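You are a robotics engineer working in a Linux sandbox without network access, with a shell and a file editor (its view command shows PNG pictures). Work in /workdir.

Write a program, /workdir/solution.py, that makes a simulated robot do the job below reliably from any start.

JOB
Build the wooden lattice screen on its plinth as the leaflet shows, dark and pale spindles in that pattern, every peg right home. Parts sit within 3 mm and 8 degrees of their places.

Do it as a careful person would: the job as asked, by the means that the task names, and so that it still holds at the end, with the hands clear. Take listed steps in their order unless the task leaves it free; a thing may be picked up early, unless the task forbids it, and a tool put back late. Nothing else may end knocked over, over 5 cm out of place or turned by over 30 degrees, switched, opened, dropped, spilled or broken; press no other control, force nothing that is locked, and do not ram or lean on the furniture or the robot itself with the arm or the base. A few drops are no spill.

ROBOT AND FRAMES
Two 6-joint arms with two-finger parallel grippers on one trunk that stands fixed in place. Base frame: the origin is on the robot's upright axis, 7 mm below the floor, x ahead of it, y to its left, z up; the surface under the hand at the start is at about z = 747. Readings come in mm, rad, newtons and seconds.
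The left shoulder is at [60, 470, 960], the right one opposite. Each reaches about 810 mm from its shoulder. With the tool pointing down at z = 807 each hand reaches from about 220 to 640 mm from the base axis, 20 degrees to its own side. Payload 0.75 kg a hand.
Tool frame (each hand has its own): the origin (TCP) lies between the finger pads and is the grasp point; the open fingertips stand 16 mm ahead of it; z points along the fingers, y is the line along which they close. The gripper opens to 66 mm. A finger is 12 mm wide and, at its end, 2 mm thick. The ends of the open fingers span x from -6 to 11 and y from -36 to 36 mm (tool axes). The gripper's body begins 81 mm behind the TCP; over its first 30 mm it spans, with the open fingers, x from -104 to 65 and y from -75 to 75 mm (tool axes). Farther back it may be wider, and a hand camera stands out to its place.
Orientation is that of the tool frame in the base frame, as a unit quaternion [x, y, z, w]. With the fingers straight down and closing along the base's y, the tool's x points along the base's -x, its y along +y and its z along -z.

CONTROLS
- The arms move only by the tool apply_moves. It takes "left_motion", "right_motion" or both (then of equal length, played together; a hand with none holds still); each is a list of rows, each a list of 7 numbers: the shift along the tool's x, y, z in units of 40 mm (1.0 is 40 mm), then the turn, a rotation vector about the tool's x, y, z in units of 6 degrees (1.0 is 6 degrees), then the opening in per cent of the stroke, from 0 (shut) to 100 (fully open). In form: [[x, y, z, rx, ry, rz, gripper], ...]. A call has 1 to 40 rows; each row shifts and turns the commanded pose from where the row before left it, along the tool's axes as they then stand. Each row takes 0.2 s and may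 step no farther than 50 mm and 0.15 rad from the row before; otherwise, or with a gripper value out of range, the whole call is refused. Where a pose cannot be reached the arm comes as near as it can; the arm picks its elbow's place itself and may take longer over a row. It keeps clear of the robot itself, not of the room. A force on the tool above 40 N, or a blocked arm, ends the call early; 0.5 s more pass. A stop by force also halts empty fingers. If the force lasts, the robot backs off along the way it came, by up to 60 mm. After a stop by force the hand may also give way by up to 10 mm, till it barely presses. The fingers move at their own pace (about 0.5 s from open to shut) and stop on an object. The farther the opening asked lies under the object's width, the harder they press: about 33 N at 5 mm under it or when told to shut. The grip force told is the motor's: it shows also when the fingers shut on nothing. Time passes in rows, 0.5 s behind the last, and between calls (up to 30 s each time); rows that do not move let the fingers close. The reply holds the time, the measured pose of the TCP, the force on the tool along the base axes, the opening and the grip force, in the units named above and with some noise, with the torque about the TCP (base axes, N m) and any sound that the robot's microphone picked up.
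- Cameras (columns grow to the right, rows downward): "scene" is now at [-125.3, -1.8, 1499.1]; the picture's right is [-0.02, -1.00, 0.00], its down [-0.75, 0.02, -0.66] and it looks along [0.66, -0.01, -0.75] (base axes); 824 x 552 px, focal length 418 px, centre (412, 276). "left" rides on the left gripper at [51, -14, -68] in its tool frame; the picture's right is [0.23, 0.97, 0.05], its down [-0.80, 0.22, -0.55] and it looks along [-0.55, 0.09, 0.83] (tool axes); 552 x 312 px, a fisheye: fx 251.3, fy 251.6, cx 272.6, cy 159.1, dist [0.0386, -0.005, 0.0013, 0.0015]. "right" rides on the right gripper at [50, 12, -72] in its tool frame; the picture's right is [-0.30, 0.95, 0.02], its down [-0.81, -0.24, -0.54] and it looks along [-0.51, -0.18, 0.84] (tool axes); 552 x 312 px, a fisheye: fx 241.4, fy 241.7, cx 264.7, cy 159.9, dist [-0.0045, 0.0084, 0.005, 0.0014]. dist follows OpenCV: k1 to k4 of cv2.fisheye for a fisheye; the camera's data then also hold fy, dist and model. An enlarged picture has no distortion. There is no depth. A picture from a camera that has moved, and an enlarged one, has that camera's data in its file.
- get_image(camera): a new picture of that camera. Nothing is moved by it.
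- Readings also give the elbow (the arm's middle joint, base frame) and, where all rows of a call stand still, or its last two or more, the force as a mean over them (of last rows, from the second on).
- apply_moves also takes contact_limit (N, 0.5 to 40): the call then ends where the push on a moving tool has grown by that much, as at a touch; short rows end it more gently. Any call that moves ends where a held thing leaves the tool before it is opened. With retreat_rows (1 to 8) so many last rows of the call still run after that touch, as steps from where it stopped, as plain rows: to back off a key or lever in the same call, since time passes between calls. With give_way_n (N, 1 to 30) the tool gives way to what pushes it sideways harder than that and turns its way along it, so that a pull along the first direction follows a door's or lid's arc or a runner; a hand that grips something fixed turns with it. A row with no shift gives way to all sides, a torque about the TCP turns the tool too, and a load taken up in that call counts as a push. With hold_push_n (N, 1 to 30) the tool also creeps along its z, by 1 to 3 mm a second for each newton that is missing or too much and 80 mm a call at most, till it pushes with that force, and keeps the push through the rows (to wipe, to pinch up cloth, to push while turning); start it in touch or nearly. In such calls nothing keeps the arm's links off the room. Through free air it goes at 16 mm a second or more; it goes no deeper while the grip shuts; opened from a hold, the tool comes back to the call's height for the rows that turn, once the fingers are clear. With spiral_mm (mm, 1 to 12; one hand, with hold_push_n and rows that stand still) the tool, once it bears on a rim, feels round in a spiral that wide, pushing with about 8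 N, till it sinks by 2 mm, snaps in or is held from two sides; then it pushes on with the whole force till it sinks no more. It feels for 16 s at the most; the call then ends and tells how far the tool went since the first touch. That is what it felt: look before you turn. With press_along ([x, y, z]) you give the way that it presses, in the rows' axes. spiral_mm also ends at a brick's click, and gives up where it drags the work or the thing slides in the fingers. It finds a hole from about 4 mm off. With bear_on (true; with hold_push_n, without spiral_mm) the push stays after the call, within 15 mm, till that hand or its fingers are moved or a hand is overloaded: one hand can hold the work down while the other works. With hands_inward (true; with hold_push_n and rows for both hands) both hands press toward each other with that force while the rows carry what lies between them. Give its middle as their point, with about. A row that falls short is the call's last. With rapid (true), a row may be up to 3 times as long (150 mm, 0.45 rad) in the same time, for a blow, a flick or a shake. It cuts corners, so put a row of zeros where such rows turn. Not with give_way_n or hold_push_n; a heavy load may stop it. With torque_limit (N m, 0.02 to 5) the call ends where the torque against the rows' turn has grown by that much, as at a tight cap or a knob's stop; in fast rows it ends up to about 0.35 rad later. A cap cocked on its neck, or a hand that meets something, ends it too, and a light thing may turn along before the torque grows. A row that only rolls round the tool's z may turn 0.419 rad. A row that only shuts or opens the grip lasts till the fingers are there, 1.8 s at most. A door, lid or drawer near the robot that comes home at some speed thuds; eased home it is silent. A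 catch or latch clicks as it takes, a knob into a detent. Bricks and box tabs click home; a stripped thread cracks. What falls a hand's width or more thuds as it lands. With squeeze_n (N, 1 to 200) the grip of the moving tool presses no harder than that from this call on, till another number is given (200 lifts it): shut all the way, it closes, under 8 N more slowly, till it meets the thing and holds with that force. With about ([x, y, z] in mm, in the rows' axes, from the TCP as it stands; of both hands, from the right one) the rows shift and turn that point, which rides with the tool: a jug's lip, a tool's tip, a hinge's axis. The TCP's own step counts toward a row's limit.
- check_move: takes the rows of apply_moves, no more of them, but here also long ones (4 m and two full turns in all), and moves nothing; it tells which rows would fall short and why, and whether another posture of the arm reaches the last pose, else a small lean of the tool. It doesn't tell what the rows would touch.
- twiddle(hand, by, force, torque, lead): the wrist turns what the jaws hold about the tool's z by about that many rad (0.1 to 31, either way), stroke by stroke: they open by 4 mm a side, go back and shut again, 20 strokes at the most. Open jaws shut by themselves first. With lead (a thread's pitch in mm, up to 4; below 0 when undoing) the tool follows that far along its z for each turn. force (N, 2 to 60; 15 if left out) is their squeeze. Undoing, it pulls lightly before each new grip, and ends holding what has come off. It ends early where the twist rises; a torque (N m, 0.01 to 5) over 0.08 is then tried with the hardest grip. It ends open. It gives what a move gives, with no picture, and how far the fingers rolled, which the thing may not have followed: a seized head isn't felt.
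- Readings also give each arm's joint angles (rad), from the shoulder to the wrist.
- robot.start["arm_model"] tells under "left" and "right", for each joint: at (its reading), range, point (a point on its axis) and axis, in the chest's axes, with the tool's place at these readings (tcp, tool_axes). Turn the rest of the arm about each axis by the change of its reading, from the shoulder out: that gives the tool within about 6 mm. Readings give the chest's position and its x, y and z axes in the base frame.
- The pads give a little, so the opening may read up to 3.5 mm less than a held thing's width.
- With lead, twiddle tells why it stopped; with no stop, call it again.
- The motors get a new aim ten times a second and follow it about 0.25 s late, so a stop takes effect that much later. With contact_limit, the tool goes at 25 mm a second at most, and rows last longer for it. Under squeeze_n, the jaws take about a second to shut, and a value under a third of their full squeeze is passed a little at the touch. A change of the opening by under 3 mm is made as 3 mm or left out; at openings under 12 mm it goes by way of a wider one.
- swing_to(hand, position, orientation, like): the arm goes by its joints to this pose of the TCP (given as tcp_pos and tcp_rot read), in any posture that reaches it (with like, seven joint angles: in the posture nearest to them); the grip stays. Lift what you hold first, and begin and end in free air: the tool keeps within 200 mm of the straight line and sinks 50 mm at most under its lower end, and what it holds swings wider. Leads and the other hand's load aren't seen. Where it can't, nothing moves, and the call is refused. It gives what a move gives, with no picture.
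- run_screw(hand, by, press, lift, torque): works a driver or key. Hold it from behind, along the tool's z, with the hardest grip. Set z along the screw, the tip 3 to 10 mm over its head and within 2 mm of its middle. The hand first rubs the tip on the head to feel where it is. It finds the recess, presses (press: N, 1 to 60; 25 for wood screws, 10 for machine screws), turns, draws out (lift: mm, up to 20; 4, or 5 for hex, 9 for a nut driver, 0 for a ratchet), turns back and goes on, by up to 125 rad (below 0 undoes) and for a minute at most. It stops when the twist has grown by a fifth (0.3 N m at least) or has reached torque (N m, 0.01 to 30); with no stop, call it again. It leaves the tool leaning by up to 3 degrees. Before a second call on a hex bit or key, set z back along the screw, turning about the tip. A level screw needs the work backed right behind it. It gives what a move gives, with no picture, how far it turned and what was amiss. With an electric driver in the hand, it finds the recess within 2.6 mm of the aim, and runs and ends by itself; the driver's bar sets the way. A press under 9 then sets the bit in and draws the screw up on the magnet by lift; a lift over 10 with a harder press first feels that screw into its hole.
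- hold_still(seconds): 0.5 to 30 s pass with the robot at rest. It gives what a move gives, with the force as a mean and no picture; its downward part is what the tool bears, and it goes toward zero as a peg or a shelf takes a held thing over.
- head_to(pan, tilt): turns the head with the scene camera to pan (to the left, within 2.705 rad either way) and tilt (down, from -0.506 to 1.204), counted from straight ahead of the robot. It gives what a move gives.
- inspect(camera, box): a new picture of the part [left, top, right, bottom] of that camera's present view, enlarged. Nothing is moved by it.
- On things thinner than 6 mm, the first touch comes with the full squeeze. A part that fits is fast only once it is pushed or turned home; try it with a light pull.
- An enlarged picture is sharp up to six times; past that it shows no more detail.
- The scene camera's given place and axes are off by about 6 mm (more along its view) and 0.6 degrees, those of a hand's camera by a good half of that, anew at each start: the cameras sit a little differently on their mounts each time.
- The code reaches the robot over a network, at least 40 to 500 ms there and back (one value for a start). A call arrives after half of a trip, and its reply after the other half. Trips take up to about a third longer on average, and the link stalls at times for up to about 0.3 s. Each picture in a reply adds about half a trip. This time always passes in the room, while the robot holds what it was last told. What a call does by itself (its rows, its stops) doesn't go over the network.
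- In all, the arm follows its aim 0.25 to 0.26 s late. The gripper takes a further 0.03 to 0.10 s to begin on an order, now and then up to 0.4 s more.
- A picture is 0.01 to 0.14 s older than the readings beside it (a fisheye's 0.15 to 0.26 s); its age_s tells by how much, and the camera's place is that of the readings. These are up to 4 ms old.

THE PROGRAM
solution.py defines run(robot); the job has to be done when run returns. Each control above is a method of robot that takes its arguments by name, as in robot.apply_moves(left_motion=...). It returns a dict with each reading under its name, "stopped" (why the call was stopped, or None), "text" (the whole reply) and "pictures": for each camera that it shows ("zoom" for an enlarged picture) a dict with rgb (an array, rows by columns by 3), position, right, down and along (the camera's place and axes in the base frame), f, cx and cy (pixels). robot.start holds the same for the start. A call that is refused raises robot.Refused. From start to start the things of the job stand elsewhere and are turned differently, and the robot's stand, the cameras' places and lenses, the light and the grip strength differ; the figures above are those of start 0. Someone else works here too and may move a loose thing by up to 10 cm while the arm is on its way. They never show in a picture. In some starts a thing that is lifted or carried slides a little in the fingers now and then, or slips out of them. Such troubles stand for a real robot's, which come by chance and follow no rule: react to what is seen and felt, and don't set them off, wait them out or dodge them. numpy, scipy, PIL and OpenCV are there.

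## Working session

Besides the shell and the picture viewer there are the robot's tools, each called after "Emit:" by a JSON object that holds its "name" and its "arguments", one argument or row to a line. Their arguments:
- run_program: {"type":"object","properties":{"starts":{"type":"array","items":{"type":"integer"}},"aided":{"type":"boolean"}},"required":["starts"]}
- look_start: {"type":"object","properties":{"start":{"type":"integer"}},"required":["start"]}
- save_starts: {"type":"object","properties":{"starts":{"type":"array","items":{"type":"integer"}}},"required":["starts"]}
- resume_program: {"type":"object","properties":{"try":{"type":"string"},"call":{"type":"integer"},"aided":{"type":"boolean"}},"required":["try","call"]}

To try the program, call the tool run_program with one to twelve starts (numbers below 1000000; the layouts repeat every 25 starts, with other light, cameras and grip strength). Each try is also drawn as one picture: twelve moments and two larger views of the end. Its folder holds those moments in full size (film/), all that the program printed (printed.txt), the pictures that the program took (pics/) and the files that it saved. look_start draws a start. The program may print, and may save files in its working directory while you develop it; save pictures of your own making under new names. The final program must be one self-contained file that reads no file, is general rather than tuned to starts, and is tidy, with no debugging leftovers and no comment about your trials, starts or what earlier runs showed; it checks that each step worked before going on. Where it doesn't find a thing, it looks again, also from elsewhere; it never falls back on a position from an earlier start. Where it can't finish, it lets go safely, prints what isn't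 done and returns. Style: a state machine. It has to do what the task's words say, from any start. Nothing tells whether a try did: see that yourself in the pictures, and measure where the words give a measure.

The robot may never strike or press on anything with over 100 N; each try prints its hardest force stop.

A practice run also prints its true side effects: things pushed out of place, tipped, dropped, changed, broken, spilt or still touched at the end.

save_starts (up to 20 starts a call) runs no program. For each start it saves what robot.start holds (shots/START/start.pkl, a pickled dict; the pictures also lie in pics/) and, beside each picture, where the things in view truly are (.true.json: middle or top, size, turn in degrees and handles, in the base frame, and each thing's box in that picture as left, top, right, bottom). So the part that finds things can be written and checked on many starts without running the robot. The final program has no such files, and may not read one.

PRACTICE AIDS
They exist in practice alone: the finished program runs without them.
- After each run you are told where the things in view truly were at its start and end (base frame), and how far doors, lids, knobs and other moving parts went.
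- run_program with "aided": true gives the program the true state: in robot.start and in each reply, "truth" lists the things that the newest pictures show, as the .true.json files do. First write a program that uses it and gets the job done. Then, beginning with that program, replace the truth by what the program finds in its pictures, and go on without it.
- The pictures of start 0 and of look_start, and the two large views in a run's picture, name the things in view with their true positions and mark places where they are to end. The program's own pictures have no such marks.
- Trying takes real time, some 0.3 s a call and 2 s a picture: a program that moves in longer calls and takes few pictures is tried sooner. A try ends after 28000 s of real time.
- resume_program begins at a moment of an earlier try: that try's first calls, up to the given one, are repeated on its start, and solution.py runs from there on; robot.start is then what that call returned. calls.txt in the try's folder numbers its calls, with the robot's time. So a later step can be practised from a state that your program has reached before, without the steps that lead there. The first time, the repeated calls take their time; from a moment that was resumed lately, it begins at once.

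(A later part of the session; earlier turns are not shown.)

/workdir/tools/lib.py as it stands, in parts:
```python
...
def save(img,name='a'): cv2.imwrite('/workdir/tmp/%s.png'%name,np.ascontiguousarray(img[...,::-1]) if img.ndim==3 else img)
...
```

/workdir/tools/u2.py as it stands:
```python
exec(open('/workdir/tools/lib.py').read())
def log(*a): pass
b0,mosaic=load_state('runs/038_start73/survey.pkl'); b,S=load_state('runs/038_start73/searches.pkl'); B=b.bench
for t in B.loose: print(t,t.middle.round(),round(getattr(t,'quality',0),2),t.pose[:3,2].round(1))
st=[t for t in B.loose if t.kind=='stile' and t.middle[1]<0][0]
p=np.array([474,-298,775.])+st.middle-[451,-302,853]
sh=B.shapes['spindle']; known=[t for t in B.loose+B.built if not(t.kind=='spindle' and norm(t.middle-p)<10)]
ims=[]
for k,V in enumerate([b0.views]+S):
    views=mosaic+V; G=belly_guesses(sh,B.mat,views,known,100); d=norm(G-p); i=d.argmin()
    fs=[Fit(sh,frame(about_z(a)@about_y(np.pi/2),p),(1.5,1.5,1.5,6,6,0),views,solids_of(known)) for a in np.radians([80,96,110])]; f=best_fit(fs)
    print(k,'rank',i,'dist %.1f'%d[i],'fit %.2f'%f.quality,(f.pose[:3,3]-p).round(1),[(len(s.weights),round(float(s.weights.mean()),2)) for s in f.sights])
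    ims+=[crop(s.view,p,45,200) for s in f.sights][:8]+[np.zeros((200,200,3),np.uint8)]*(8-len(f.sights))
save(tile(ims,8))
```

```bash
cd /workdir && cat tools/build.py; cat exp/u2.py; cat exp/t2.py; ls exp; cat src/20_arm.py
```

```text
import sys,glob,re
# build.py final | build.py dev [exp.py]
mode=sys.argv[1]
parts=[open(f).read().strip('\n') for f in sorted(glob.glob('/workdir/src/*.py'))]
s='\n\n\n'.join(parts)+'\n'
if mode=='final':
    s=''.join(l for l in s.splitlines(True) if not l.lstrip().startswith('log(') and '# DEV' not in l)
else:
    s+='\n\n'+open('/workdir/exp/dev.py').read()
    for f in sys.argv[2:]: s+='\n\n'+open(f).read()
    s+='\nrun = dev_wrap(run)\n'
compile(s,'solution.py','exec')
open('/workdir/solution.py','w').write(s)
def run(robot):
    b=Builder(robot); b.calibrate(); b.setbacks=1
    STOP_AT[0]=lambda b,n: n=='choose' and len(b.bench.built)>=3
    b.run()
# grip a stile / spindle too high, as after a slip, and let the program deal with it
def do(b,job,up):
    b.job=job; b.arm=arm=job.take.arm; b.tries=0; take=job.take; part=take.thing
    log('JOB',job.take.thing,job.take.arm.side,job.cost,job.take.hold.name,job.take.thing.middle,job.give.thing.middle)
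    if b.approach().__name__!='grasp': return
    tool=shifted(inverse(b.error)@part.pose@take.relative,up*UP)
    arm.glide(shifted(tool,0.5*take.way_out)); arm.glide(tool,8); arm.settle(tool,PINCH,(1.2,1.2,1.2,.02,.02,.02),3); arm.set_grip(0)
    log('RESULT shut',arm.opening)
    b.grip=inverse(take.relative); b.bench.forget(part)
    s=b.lift
    for _ in range(40):
        if s.__name__=='choose': break
        checkpoint(b,s); log('STATE',s.__name__,arm.opening)
        try: s=s()
        except Setback as e: log('SETBACK',s.__name__,e); s=b.recover
    log('RESULT',part,s.__name__,[(t.middle,t.pose[2,2]) for t in b.bench.loose if t.kind==part.kind][-2:])
def _exp(robot):
    b=Builder(robot); STOP_AT[0]=lambda b,n:n=='choose'
    try: b.run()
    except SystemExit: pass
    STOP_AT[0]=None
    for place in [p for p in b.bench.places if p.kind=='stile']:
        parts=sorted([t for t in b.bench.loose if t.kind=='stile'],key=lambda part: part.middle@place.pose[:3,0])
        job=b.plan(parts[:1],[place])
        if job is not None and parts[0].pose[2,2]>0.9: do(b,job,(172-job.take.hold.name[0][2])*place.shape.scale)
    place=b.bench.places[0]
    parts=[t for t in b.bench.loose if str(t)==str(place) and abs(t.pose[2,2])>0.95]
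    job=parts and b.plan(parts,[place])
    if job: do(b,job,16)
def run(robot):
    if int(os.getcwd().split('start')[-1])<24: _exp(robot)
    else: Builder(robot).run()
b1.py
base.py
cam.py
dev.py
e1.py
e2.py
e3.py
e4.py
e5.py
e6.py
e7.py
e_cal.py
e_ins.py
k0.py
k1.py
mat.py
r1.py
r2.py
r3.py
r4.py
s1.py
t1.py
t2.py
u1.py
u2.py
# ---------------------------------------------------------------- arms

UPPER_ARM = np.array([59.55, 0.0, 300.0])
FOREARM = 300.0
HAND = 200.0
STROKE = 66.0
JOINT_LOW = np.array([-3.0, -1.75, 0.62, -2.95, -1.72, -2.95])
JOINT_HIGH = np.array([3.0, 1.17, 2.85, 2.95, 2.08, 2.95])
JOINT_JERK = np.array([1.2, 2.0, 2.0, 0.7, 0.7, 1.0]) * 1e-3
JOINT_STIFFNESS = np.array([43, 265, 227, 78, 37, 10.4]) * 1e3
BIAS_GAIN = np.array([0.4, 0.8, 0.8, 0.3, 0.3, 0.3])
GRIPPER_BOXES = np.array([(0, 0, -85, 20, 76, 15), (-5, 0, -107, 33, 20, 28), (-76, 0, -111, 39, 21, 29),
                          (52, 0, -80, 13, 26, 12), (0, 0, -178, 36, 36, 43)], float)


class Arm:
    """One arm with its gripper and camera. Its angles and poses are true ones: readings plus offsets."""

    def __init__(self, robot, side):
        self.robot = robot
        self.side = side
        self.sign = -1.0 if side == "left" else 1.0
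        self.shoulder = np.array([60.0, -470.0 * self.sign, 960.0])
        self.offsets = np.zeros(6)
        self.mount_error = np.zeros(6)
        self.lens = robot.start["pictures"][side]
        self.read(robot.start)
        self.read_mount = inverse(self.tool_at(self.read_joints)) @ camera_pose(self.lens)
        self.aim = self.read_joints.copy()
        self.bias = np.zeros(6)
        self.grip = STROKE

    # kinematics

    def links(self, q):
        """The elbow, the wrist, the six joint axes and the tool's pose."""
        waist = about_z(self.sign * q[0])
        upper = waist @ about_y(q[1])
        fore = upper @ about_y(q[2])
        rolled = fore @ about_z(self.sign * q[3])
        tool = rolled @ about_y(q[4]) @ about_z(self.sign * q[5])
        elbow = self.shoulder + upper @ UPPER_ARM
        wrist = elbow + FOREARM * fore[:, 2]
        axes = np.array([self.sign * UP, waist[:, 1], waist[:, 1], self.sign * fore[:, 2], rolled[:, 1],
                         self.sign * tool[:, 2]])
        return elbow, wrist, axes, frame(tool, wrist + HAND * tool[:, 2])

    def tool_at(self, q):
        return self.links(q)[3]

    def motion_per_joint(self, q, point):
        """How a point that rides with the tool shifts and turns with each joint."""
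        elbow, wrist, axes, _ = self.links(q)
        pivots = np.array([self.shoulder, self.shoulder, elbow, wrist, wrist, wrist])
        return np.vstack([np.cross(axes, point - pivots).T, axes.T])

    def postures(self, pose):
        """The joint angles that give a tool pose, with the wrist either way round."""
        wrist = pose[:3, 3] - HAND * pose[:3, 2] - self.shoulder
        upper, kink = np.hypot(UPPER_ARM[0], UPPER_ARM[2]), np.arctan2(UPPER_ARM[0], UPPER_ARM[2])
        cosine = (wrist @ wrist - upper ** 2 - FOREARM ** 2) / (2 * upper * FOREARM)
        bend = np.arccos(min(max(cosine, -1.0), 1.0))
        lean = (np.arctan2(np.hypot(wrist[0], wrist[1]), wrist[2])
                - np.arctan2(FOREARM * np.sin(bend), upper + FOREARM * np.cos(bend)))
        rest = (about_z(heading(wrist)) @ about_y(lean + bend)).T @ pose[:3, :3]
        q = np.array([self.sign * heading(wrist), lean - kink, bend + kink, self.sign * heading(rest[:, 2]),
                      np.arctan2(np.hypot(rest[0, 2], rest[1, 2]), rest[2, 2]),
                      self.sign * np.arctan2(rest[2, 1], -rest[2, 0])])
        return q, np.array([*q[:3], wrap(q[3] + np.pi), -q[4], wrap(q[5] + np.pi)])

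    def nearest_posture(self, pose, near):
        return min(self.postures(pose), key=lambda q: np.abs(q - near).sum())

    def reach(self, pose, near=(0, 0, 0, 0, 3, 0)):
        """The joint angles within their ranges that give a tool pose, or None."""
        usable = [q for q in self.postures(pose) if (q > JOINT_LOW).all() and (q < JOINT_HIGH).all()]
        return min(usable, key=lambda q: np.abs(q - near).sum(), default=None)

    # readings

    def read(self, reply):
        x, y, z, w = unit(reply[self.side + "_tcp_rot"])
        pose = frame(turn(unit([x, y, z]) * 2 * np.arctan2(norm([x, y, z]), w)), reply[self.side + "_tcp_pos"])
        self.read_joints = self.nearest_posture(pose, np.delete(reply[self.side + "_joint angles"], 2))
        self.opening = float(reply[self.side + "_opening"])
        self.stopped = reply["stopped"]

    @property
    def joints(self):
        return self.read_joints + self.offsets

    @property
    def pose(self):
        return self.tool_at(self.joints)

    @property
    def empty(self):
        """Whether the fingers have shut on nothing."""
        return self.opening < 1

    @property
    def mount(self):
        return nudged(self.read_mount, self.mount_error)

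    @property
    def blinds(self):
        return finger_planes(self.pose, self.opening, 0.6)

    @property
    def solids(self):
        elbow, wrist, axes, tool = self.links(self.joints)
        limbs = []
        for start, end in ((self.shoulder, elbow), (elbow, wrist)):
            along = unit(end - start)
            limb = frame(np.c_[np.cross(axes[1], along), axes[1], along], start)
            limbs.append(box_planes(limb, np.array([(0, 0, 150, 30, 34, 175)])))
        return np.vstack([finger_planes(tool, self.opening, 1.5), box_planes(tool, GRIPPER_BOXES, 2), *limbs])

    def joints_behind(self, read_camera):
        """The joint readings that belong to a camera pose as read."""
        return self.nearest_posture(read_camera @ inverse(self.read_mount), self.read_joints)

    def true_camera(self, read_camera):
        return self.tool_at(self.joints_behind(read_camera) + self.offsets) @ self.mount

    def look(self):
        """An enlarged view of the fingers and of what lies before them."""
        self.read(self.robot.hold_still(seconds=0.5))
        size = np.array(self.lens["rgb"].shape[1::-1])
        middle, half = np.array([self.lens["cx"], 0.0]), 0.44 * size[1]
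        middle = np.clip(middle, half, size - half)
        box = [int(round(v)) for v in (*(middle - half), *(middle + half))]
        view = View(self.robot.inspect(camera=self.side, box=box)["pictures"]["zoom"], self)
        view.read_joints = self.joints_behind(view.read_pose)
        return view

    # motion

    def lag(self, q, way):
        """How far the joints come to rest from their aim after moving this way: sag and friction."""
        elbow, wrist, axes, tool = self.links(q)
        hand = 3.1 * (tool[:3, 3] - wrist)
        fore = hand + 11.2 * (wrist - elbow)
        whole = fore + 19.4 * (elbow - self.shoulder)
        loads = (np.cross(axes, UP) * [whole, whole, fore, hand, hand, hand]).sum(1) / 1000
        sag = np.array([0, 1.5, 1, 0, 0, 0]) + loads * [0, 2.6, 2.1, 17, 8, 0]
        friction = np.array([2.0, 4.6 + 1.42 * loads[1], 6.1, 1.8, 2.8, 2.2])
        return (sag - way * friction) * 1e-3

    def swing(self, q, stride=1.6):
        """Goes evenly by the joints, through free air. Only within a stride is the way left to the robot."""
        if np.abs(q - self.joints).max() > stride:
            self.follow([q + 0.1 * unit(self.joints - q)])
            if self.stopped:
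                return
        aim = q - self.offsets - self.lag(q, np.tanh((q - self.joints) / 0.004))
        pose = self.tool_at(aim)
        try:
            reply = self.robot.swing_to(hand=self.side, position=pose[:3, 3].tolist(),
                                        orientation=quaternion(pose[:3, :3]), like=np.insert(aim, 2, 0).tolist())
        except self.robot.Refused:
            self.follow([q])
        else:
            self.aim, self.bias = aim, np.zeros(6)
            self.read(reply)

    def rows_to(self, aims):
        rows, before = [], self.aim
        for aim in aims:
            change = aim - before
            count = int(max(np.abs(change[:3]).sum() / 0.07, np.abs(change).sum() / 0.145)) + 1
            poses = [self.tool_at(before + change * k / count) for k in range(count + 1)]
            for start, end in zip(poses, poses[1:]):
                step = inverse(start) @ end
                rows.append([*map(float, step[:3, 3] / 40), *map(float, np.degrees(turn_of(step[:3, :3])) / 6),
                             float(100 * self.grip / STROKE)])
            before = aim
        return rows

    def play(self, aims):
        rows = self.rows_to(aims)
        self.aim = aims[-1]
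        for first in range(0, len(rows), 40):
            self.read(self.robot.apply_moves(**{self.side + "_motion": rows[first:first + 40]}))
            if self.stopped:
                self.aim, self.bias = self.read_joints - self.lag(self.joints, 0), np.zeros(6)
                break

    def follow(self, path, free=True):
        """Passes through postures, aiming past each by what the joints lag. In free air it learns from the miss."""
        aims, before = [], self.joints
        for q in path:
            way = np.tanh((q - before) / 0.001)
            if not aims and len(path) > 1:
                aims.append(before - self.offsets - self.lag(before, 0.8 * way) - self.bias)
            aims.append(q - self.offsets - self.lag(q, way) - self.bias)
            before = q
        self.play(aims)
        if free and not self.stopped:
            self.bias += BIAS_GAIN * np.abs(way) * np.clip(self.joints - before, -0.008, 0.008)

    def line(self, start, goal, step, near):
        """Joint postures along the straight line between two poses, or None where it leaves the reach."""
        change = step_between(start, goal)
        count = int(max(norm(change[:3]) / step, norm(change[3:]) / (0.005 * step))) + 1
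        path = []
        for k in range(1, count + 1):
            q = self.reach(nudged(start, change * k / count), near)
            if q is None or np.abs(q - near).max() > 0.03 * step + 0.1:
                return None
            path.append(q)
            near = q
        return path

    def glide(self, goal, step=12.0, free=True):
        """Moves the tool along a straight line, by so many mm a row."""
        path = self.line(self.pose, goal, step, self.joints)
        if path is None:
            raise Setback("a straight move leaves the arm's reach")
        self.follow(path, free)

    def press(self, point, forces):
        """Lets a point that rides with the tool bear on something with one force after another."""
        torques = np.array(forces) @ self.motion_per_joint(self.joints, point)[:3]
        self.play([self.read_joints - self.lag(self.joints, np.tanh(torque / 50)) - self.bias + torque / JOINT_STIFFNESS
                   for torque in torques])

    def settle(self, goal, tip, slack, tries=5):
        """Trims the pose of a tip that rides with the tool, with those joints whose jerk costs least."""
        for _ in range(tries):
            now = self.pose @ tip
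            miss = step_between(now, goal @ tip) / slack
            if norm(miss) < 1.4 or self.stopped:
                return
            effect = self.motion_per_joint(self.joints, now[:3, 3]) / np.array(slack)[:, None]
            best, best_cost = None, np.inf
            for used in itertools.product((0.0, 1.0), repeat=6):
                part = effect * used
                change = np.linalg.solve(part.T @ part + 100 * np.eye(6), part.T @ miss)
                cost = norm(part @ change - miss) ** 2 + ((part * JOINT_JERK) ** 2).sum()
                if any(used) and cost < best_cost:
                    best, best_cost = change, cost
            log("    trim", deg6(miss * slack), best * 1000)
            self.follow([self.joints + best])

        self.grip = float(np.clip(opening, 0, STROKE))
        self.play([self.aim])

    def leaning(self, position, lean, veer=0.0, roll=0.0):
        """Joint angles with the tool at a place, or as near as it gets, pointing down and leaning outward.

        In degrees, veer turns the lean and roll the tool.
        """
        for k in range(40):
            way = heading(position - self.shoulder) + self.sign * np.radians(veer) * 0.9 ** k
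            axes = about_z(way) @ about_y(np.radians(180 - lean - 3 * k)) @ about_z(self.sign * np.radians(roll))
            q = self.reach(frame(axes, position + 10 * k * unit((self.shoulder - position) * [1, 1, 0])))
            if q is not None and q[2] > 0.8:
                return q
        raise Setback("a place is out of reach")

    def vantages(self, eye, point):
        """The joint angles that put the camera at a place and show a point clear of the fingers, easiest first."""
        along = unit(point - eye)
        right = unit(np.cross(along, [1.0, 0.1, 0.0]))
        axes = np.c_[right, np.cross(along, right), along]
        found = [self.reach(frame(axes @ about_z(roll) @ turn([-0.15, 0, 0]), eye) @ inverse(self.mount))
                 for roll in np.radians(np.arange(0, 360, 15))]
        found = [q for q in found if q is not None and q[2] > 0.8 and self.tool_at(q)[2, 2] < -0.6]
        return sorted(found, key=lambda q: abs(q[3]) + 0.5 * abs(q[5]) + 2 * self.tool_at(q)[2, 2])

    @property
    def rest(self):
        return self.leaning(self.shoulder + [190, 0, 150], 0)
```

```bash
cd /workdir && cat tools/ends.py; python3 tools/ends.py 040 -1; ls tmp/ends*
```

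```text
import sys,glob,os
from PIL import Image,ImageDraw
run=sys.argv[1]
ds=sorted(glob.glob('runs/%s_start*'%run),key=lambda d:int(d.split('start')[1]))
for part in range(0,len(ds),6):
    W=Image.new('RGB',(3*640,2*430))
    for k,d in enumerate(ds[part:part+6]):
        fs=sorted(glob.glob(d+'/pics/*_zoom.png'),key=lambda f:int(os.path.basename(f).split('_')[0]))
        im=Image.open(fs[int(sys.argv[2])]).convert('RGB'); print(d,fs[int(sys.argv[2])],im.size)
        s=min(640/im.width,560/im.height); im=im.resize((int(im.width*s),int(im.height*s)),Image.LANCZOS)
        ImageDraw.Draw(im).text((4,4),d[5:],fill=(255,255,0))
        W.paste(im,(k%3*640,k//3*430))
    W.save('tmp/ends%d.png'%(part//6))
runs/040_start84 runs/040_start84/pics/1963_zoom.png (824, 552)
runs/040_start85 runs/040_start85/pics/1116_zoom.png (824, 552)
runs/040_start86 runs/040_start86/pics/1028_zoom.png (824, 552)
runs/040_start87 runs/040_start87/pics/1013_zoom.png (824, 552)
runs/040_start88 runs/040_start88/pics/989_zoom.png (824, 552)
runs/040_start89 runs/040_start89/pics/967_zoom.png (824, 552)
runs/040_start90 runs/040_start90/pics/907_zoom.png (824, 552)
runs/040_start91 runs/040_start91/pics/953_zoom.png (824, 552)
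runs/040_start92 runs/040_start92/pics/1051_zoom.png (824, 552)
runs/040_start93 runs/040_start93/pics/956_zoom.png (824, 552)
runs/040_start94 runs/040_start94/pics/1076_zoom.png (824, 552)
runs/040_start95 runs/040_start95/pics/1653_zoom.png (824, 552)
tmp/ends0.png
tmp/ends1.png
```

View /workdir/tmp/ends0.png

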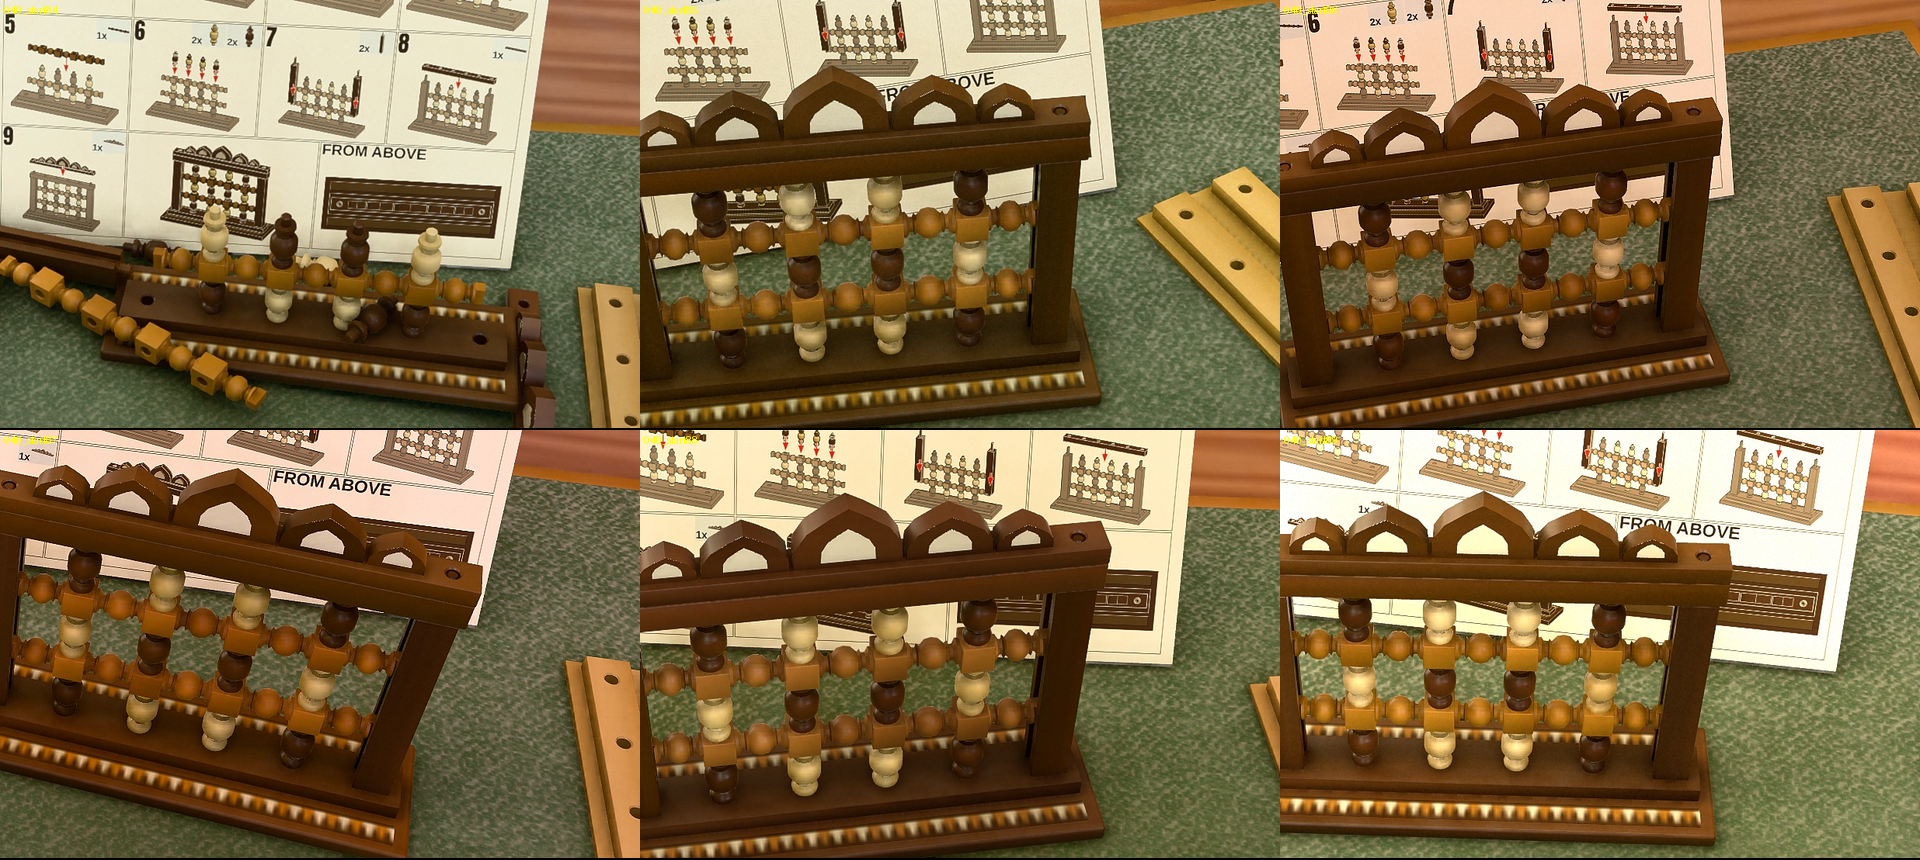

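View /workdir/tmp/ends1.png

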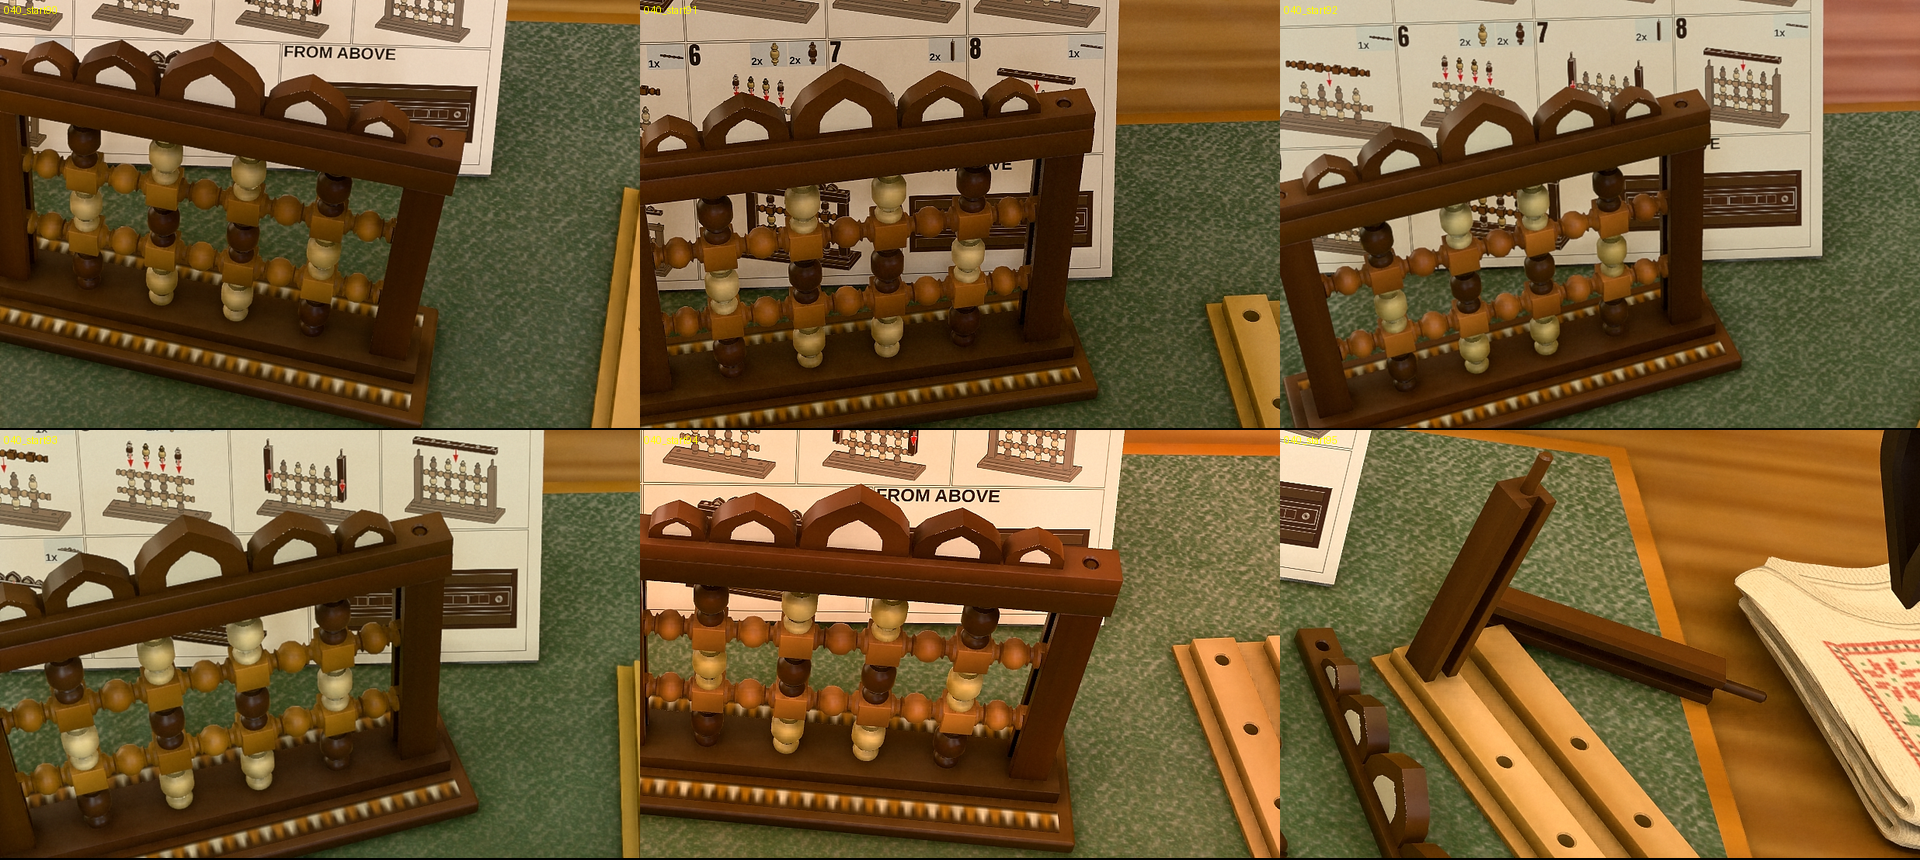

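```bash
cd /workdir && python3 tools/ends.py 040 -2 >/dev/null; python3 - <<'E'
from PIL import Image
a=Image.open('tmp/ends0.png');b=Image.open('tmp/ends1.png')
W=Image.new('RGB',(1920,1720));W.paste(a,(0,0));W.paste(b,(0,860));W.resize((1600,1433),Image.LANCZOS).save('tmp/a.png')
E
cat exp/dev.py; grep -n "tongued" -A4 src/40_shapes.py src/70_planning.py | head -40; grep -n "def find_standing_stiles" -A42 src/62_finding.py; cat tools/measure.py | head -30; ls runs/040_start85
```

```text
# ---- dev only
import os, pickle, time, traceback, sys
np.set_printoptions(precision=2, suppress=True, linewidth=220)
class Recorder:
    def __init__(s, robot):
        s._r = robot; s.start = robot.start; s.Refused = robot.Refused; s.n = 0; s.clock = 0; s.truth = robot.start.get('truth')
        s._f = open('rec.pkl', 'wb'); s._put('start', {}, robot.start)
    def _put(s, name, kw, r):
        if isinstance(r, dict):
            s.clock = r.get('clock', s.clock); s.truth = r.get('truth', s.truth)
            r = dict(r); r['pictures'] = {k: {a: b for a, b in v.items() if a != 'rgb'} for k, v in r.get('pictures', {}).items()}
        pickle.dump((s.n, name, kw, r), s._f); s._f.flush()
    def __getattr__(s, name):
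        if name.startswith('_'): raise AttributeError(name)
        def call(**kw):
            s.n += 1
            try: r = getattr(s._r, name)(**kw)
            except s.Refused as e:
                s._put(name, kw, str(e)); s.n -= 1; log('REFUSED', name, str(e)[:200]); raise
            s._put(name, kw, r)
            if r.get('stopped'): log('STOPPED', r['stopped'])
            for l in r['text'].split('\n'):
                if name not in ('inspect', 'get_image') and not l.startswith(('left_', 'right_', 'clock', 'chest', 'head pan', 'left joints allow', 'right joints allow')): log('TEXT', l)
            return r
        return call
REC = None
LOG = None
def log(*a):
    global LOG
    if LOG is None: LOG = open('out.txt', 'w') if REC is not None and isinstance(REC, Recorder) else sys.stdout
    print('[%d %.0fs]' % (REC.n, REC.clock) if REC else '', *a, file=LOG, flush=True)
def dev_wrap(fn):
    def run(robot):
        global REC
        REC = Recorder(robot); t0 = time.time()
        try: fn(REC)
        except SystemExit: pass
        except Exception: log(traceback.format_exc()); print('EXC', traceback.format_exc()[-300:])
        log('real %.0f s, cpu %.0f s' % (time.time() - t0, time.process_time()))
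    return run
class _P(pickle.Pickler):
    def persistent_id(s, o):
        if isinstance(o, Recorder): return 'robot'
        if isinstance(o, type) and globals().get(o.__name__) is o and o.__module__ == __name__: return 'class:' + o.__name__
class _U(pickle.Unpickler):
    def persistent_load(s, k): return REC if k == 'robot' else globals()[k[6:]]
def save_state(obj, name=None):
    with open(name or 'state_%d.pkl' % REC.n, 'wb') as f: _P(f).dump(obj)
def load_state(path):
    with open(path, 'rb') as f: return _U(f).load()
def overlay(view, items, g=0.75):
    im=(255*(view.rgb/255.)**g).astype(np.uint8).copy()
    for it in items:
        if isinstance(it, (Fit,Sight)):
            for s in getattr(it,'sights',[it]):
                if s.view is view:
                    for p,k in zip(s.pixels+s.slope@(s.end-s.x),s.weights): cv2.circle(im,tuple((p*8).astype(int)),8,((0,255,0) if isinstance(s.shape,Group) else (0,255,255)) if k>.4 else (255,0,0),-1,cv2.LINE_AA,3)
        else:
            shape,pose=it[:2]; P,_=shape.outline(local(pose,view.eye))
            for p in view.project(carry(pose,P)):
                if abs(p).max()<3000: cv2.circle(im,tuple((p*8).astype(int)),8,it[2] if len(it)>2 else (0,255,255),-1,cv2.LINE_AA,3)
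    return im
def note_sights(sights):
    if not isinstance(REC,Recorder) or not sights: return
    views=list({id(s.view):s.view for s in sights}.values()); ims=[overlay(v,sights) for v in views]
    ims=[cv2.resize(i,(int(552*i.shape[1]/i.shape[0]),552),interpolation=cv2.INTER_AREA) for i in ims]
    os.makedirs('fits',exist_ok=True); cv2.imwrite('fits/%04d.jpg'%REC.n,np.hstack(ims)[...,::-1],[cv2.IMWRITE_JPEG_QUALITY,88])
STOP_AT=[None]
def checkpoint(b,state):
    n=state.__name__
    if n in('choose','recover','align','finish','search','carry'):
        os.makedirs('st',exist_ok=True); save_state((b,n),'st/%d.pkl'%REC.n)
    if STOP_AT[0] and STOP_AT[0](b,n): raise SystemExit
def resume(robot,path):
    b,n=load_state(path); REC.n=int(os.path.basename(path)[:-4]); b.calibrate=getattr(b,n); first=b.calibrate
    def once():
        del b.calibrate; return first()
    once.__name__='resumed'; b.calibrate=once; b.run()
def deg6(d): return d*[1,1,1,57.3,57.3,57.3]
View.__getstate__=lambda s:{k:v for k,v in s.__dict__.items() if k!='edges'}
Bench.leaning=[]; Bench.bars=[]; Builder.engaged=False
Builder.legs=0; Builder.more_push=0.0; Place.margin=0.0
281:def find_standing_stiles(shape, mat, views, known):
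282-    """Yields the stiles that stand upright: where all views show dark wood at all heights."""
283-    known = list(known)
284-    dark = [(view.edges.tones[..., 0] < np.log(125)) & (view.edges.tones[..., 1] > 0.33) for view in views]
285-    votes, chart = poll(mat, views, dark, shape.scale * np.linspace(25, 170, 8))
286-    votes = blur(votes.mean(0), 2)
287-    for cell in peaks(votes, 8, 8):
288-        foot = chart.points(cell * 1.0, 17.5 * shape.scale)
289-        if votes[tuple(cell)] < 0.45 or overlaps(Thing("stile", shape, frame(None, foot)), known):
290-            continue
291-        fit = best_fit(Fit(shape, frame(about_z(yaw), foot), (4, 4, 3, 0.7, 0.7, 12), views, solids_of(known))
292-                       for yaw in np.radians([0, 120, 240]))
293-        start = fit.pose @ groove_turn(Thing("stile", shape, fit.pose), views, solids_of(known))
294-        fit = Fit(shape, start, (1, 1, 1, 0.3, 0.3, 3), views, solids_of(known))
295-        log("stile", votes[tuple(cell)], fit.quality, fit.share, fit.pose[:3, 3], overlaps(Thing("stile", shape, fit.pose), known))
296-        found = Thing("stile", shape, fit.pose)
297-        if fit.quality > SURE["stile"] and fit.share > 0.3 and not overlaps(found, known):
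298-            known.append(found)
299-            yield found
300-
301-
302-def roundness(view, radius, z):
303-    """For every other pixel, how well the edges round it outline a ball at about a height."""
304-    pixels = np.stack(np.meshgrid(*(np.arange(0, n, 2) for n in view.size)), -1)
305-    rays, middles = view.rays(pixels), on_level(view, pixels, z)
306-    right = unit(np.cross(view.pose[:3, 1], rays))
307-    spans = [np.float32(view.project(middles + radius * way) - pixels) for way in (right, np.cross(rays, right))]
308-    total = np.zeros(pixels.shape[:2], np.float32)
309-    for angle in np.arange(16, dtype=np.float32) * np.pi / 8:
310-        c, s = np.cos(angle), np.sin(angle)
311-        rim = np.float32(pixels) + c * spans[0] + s * spans[1]
312-        total += view.edges.near(rim[..., 0], rim[..., 1], np.array([c, s]), 6)
313-    return cv2.resize(total / (16 * 255), tuple(map(int, view.size)))
314-
315-
316-def belly_guesses(shape, mat, views, known, count):
317-    """The points over the mat at which most views show a ball the size of a spindle's belly."""
318-    heights = np.arange(10, 52, 4.0)
319-    images = [roundness(view, 10.8 * shape.scale, mat.z + 27) for view in views]
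320-    votes, chart = poll(mat, views, images, heights, known)
321-    points = np.array([chart.points(cell * 1.0, heights[votes[:, cell[0], cell[1]].argmax()])
322-                       for cell in peaks(votes.max(0), 8 * count, 2)])
323-    return points[gaps(points, solids_of(known)).min(0) > 6][:count]
import sys,numpy as np
# each line: start | plinth x y z turn | stile x y z turn (2) | bars x y z turn (2) | spindles tone x y z
for line in open(sys.argv[1]):
    f=[p.split() for p in line.strip().split('|')]
    P=np.array(f[1],float); S=np.array(f[2],float).reshape(2,4); B=np.array(f[3],float).reshape(2,4)
    sp=[(f[4][i],np.array(f[4][i+1:i+4],float)) for i in range(0,len(f[4]),4)]
    d=S[0,:2]-S[1,:2]; s=np.linalg.norm(d)/260; u=d/np.linalg.norm(d)
    ang=np.degrees(np.arctan2(u[1],u[0])); off=lambda a:abs((a-P[3]+90)%180-90)
    z0=P[2]-12*s
    at=lambda x,z:np.r_[P[:2]+u*x*s,z0+z*s]
    e=[np.linalg.norm(S[0,:3]-at(130,112.5)),np.linalg.norm(S[1,:3]-at(-130,112.5))]
    e+=[min(np.linalg.norm(b[:3]-at(0,z)) for z in(74,134)) for b in B]
    pat=['dppd','pddp','dppd']; used=set()
    for t,p in sp:
        m,k=min((np.linalg.norm(p-at(x,44+60*r)),(r,c)) for r in range(3) for c,x in enumerate((-78,-26,26,78)) if pat[r][c]==t)
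        e.append(m); used.add(k)
    print(f[0][0],'scale %.3f'%s,'worst %.1f mm'%max(e),'worst turn %.0f deg'%max(off(a) for a in [*S[:,3],*B[:,3],ang]),'places',len(used))
calls.txt
film
film.png
pics
printed.txt
solution.py
```

View /workdir/tmp/a.png

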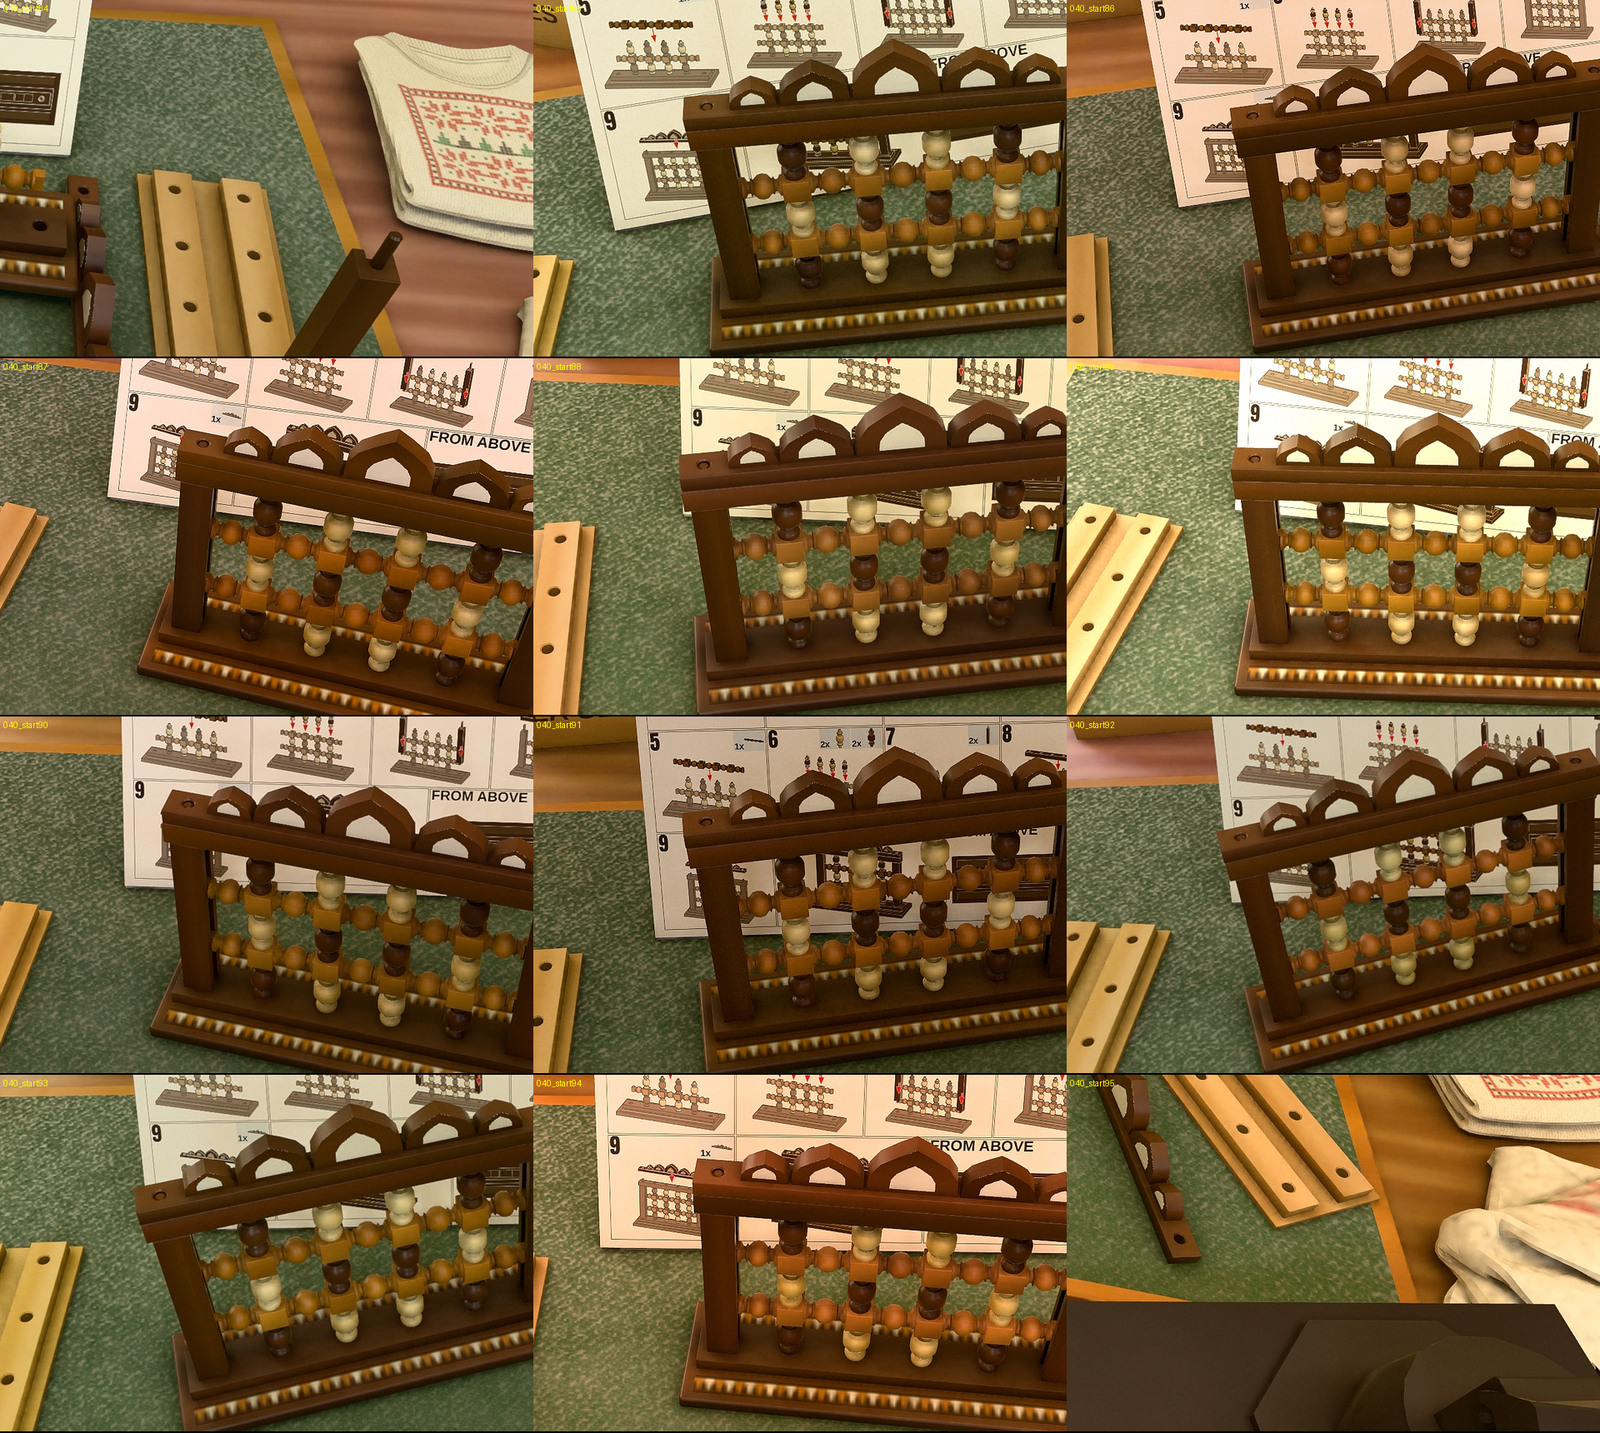

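```bash
cd /workdir; grep -n "tongued" src/*.py; grep -n "^class Place" -A48 src/*.py | cut -d- -f2- | cut -c1-150; sed -n 296,305p src/80_builder.py
```

```text
src/62_finding.py:59:        self.tongued = kind == "stile" and self.margin > 0
src/62_finding.py:69:        if self.tongued:
src/80_builder.py:197:        if part.kind != "stile" or not any(place.tongued for place in self.to_do[:1]):
src/80_builder.py:231:            if post.tongued and norm(post.pose[:3, 3] - pose[:3, 3]) < 15:
src/80_builder.py:299:        return height * UP - outward * self.place.pose[:3, 0] * self.place.tongued
src/80_builder.py:346:        outward = 11 * (self.place.tongued and not self.engaged)
src/62_finding.py:52:class Place(Thing):
53-    """A part as it is to sit on a base: the plinth, a rack or the mat."""
54-
55-    def __init__(self, kind, shape, tone, base, seat):
56-        self.kind, self.shape, self.tone, self.base, self.seat = kind, shape, tone, base, seat
57-        self.pegged = not isinstance(base, Mat)
58-        self.margin = 5.0 * (self.pegged and base.kind == "plinth")
59-        self.tongued = kind == "stile" and self.margin > 0
60-        self.risk = 3.5 if kind in ("spindle", "stile") and seat[2, 2] < 0.5 else 2.0
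61-        self.filled = False
62-
63-    @property
64-    def pose(self):
65-        return self.base.pose @ self.seat
66-
67-    @property
68-    def lead_ins(self):
69-        if self.tongued:
70-            return [self.pose @ frame(about_z(0.5 * share), (-11, -10 * share, 18)) for share in TURN_SHARES]
71-        return super().lead_ins
72-
73-
74-def slab(pose, middle, half):
75-    shape = Shape(1.0)
76-    shape.add_box(middle, half)
77-    return Thing("fixture", shape, pose)
78-
79-
80-def solids_of(things, margin=0.0):
81-    return np.vstack([np.zeros((0, 6, 4)), *(box_planes(t.pose, t.shape.boxes, margin) for t in things)])
82-
83-
84-def peaks(score, count, radius):
85-    """The cells of the highest peaks of a map."""
86-    tops = np.argwhere(score == cv2.dilate(score, np.ones((2 * radius + 1,) * 2)))
87-    return tops[np.argsort(-score[tuple(tops.T)])[:count]]
88-
89-
90-def resting(shape, axes):
91-    """The pose of a shape that is turned so and rests on the level z = 0, its middle over the origin."""
92-    points = shape.skin @ axes.T
93-    return frame(axes, -np.r_[(points.min(0) + points.max(0))[:2] / 2, points[:, 2].min()])
94-
95-
96-class Plan:
97-    """The scene camera's views drawn on the level of the mat: their edges, and where wood hides the felt."""
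98-
99-    UNTOLD = 0.5
100-

    def offset(self, height, outward=0.0):
        """From the place to a point over it. A stile comes from outside, for the bars' tongues to enter its groove."""
        return height * UP - outward * self.place.pose[:3, 0] * self.place.tongued

    def gauge(self, size):
        """Measures the held part against its place. Returns how far its ends are from theirs, in the base's axes."""
        self.check_grip()
        place = self.job.give.thing
        gauging = self.bench.gauge(self.arm, place, self.held, self.doubt(size), self.error)
```

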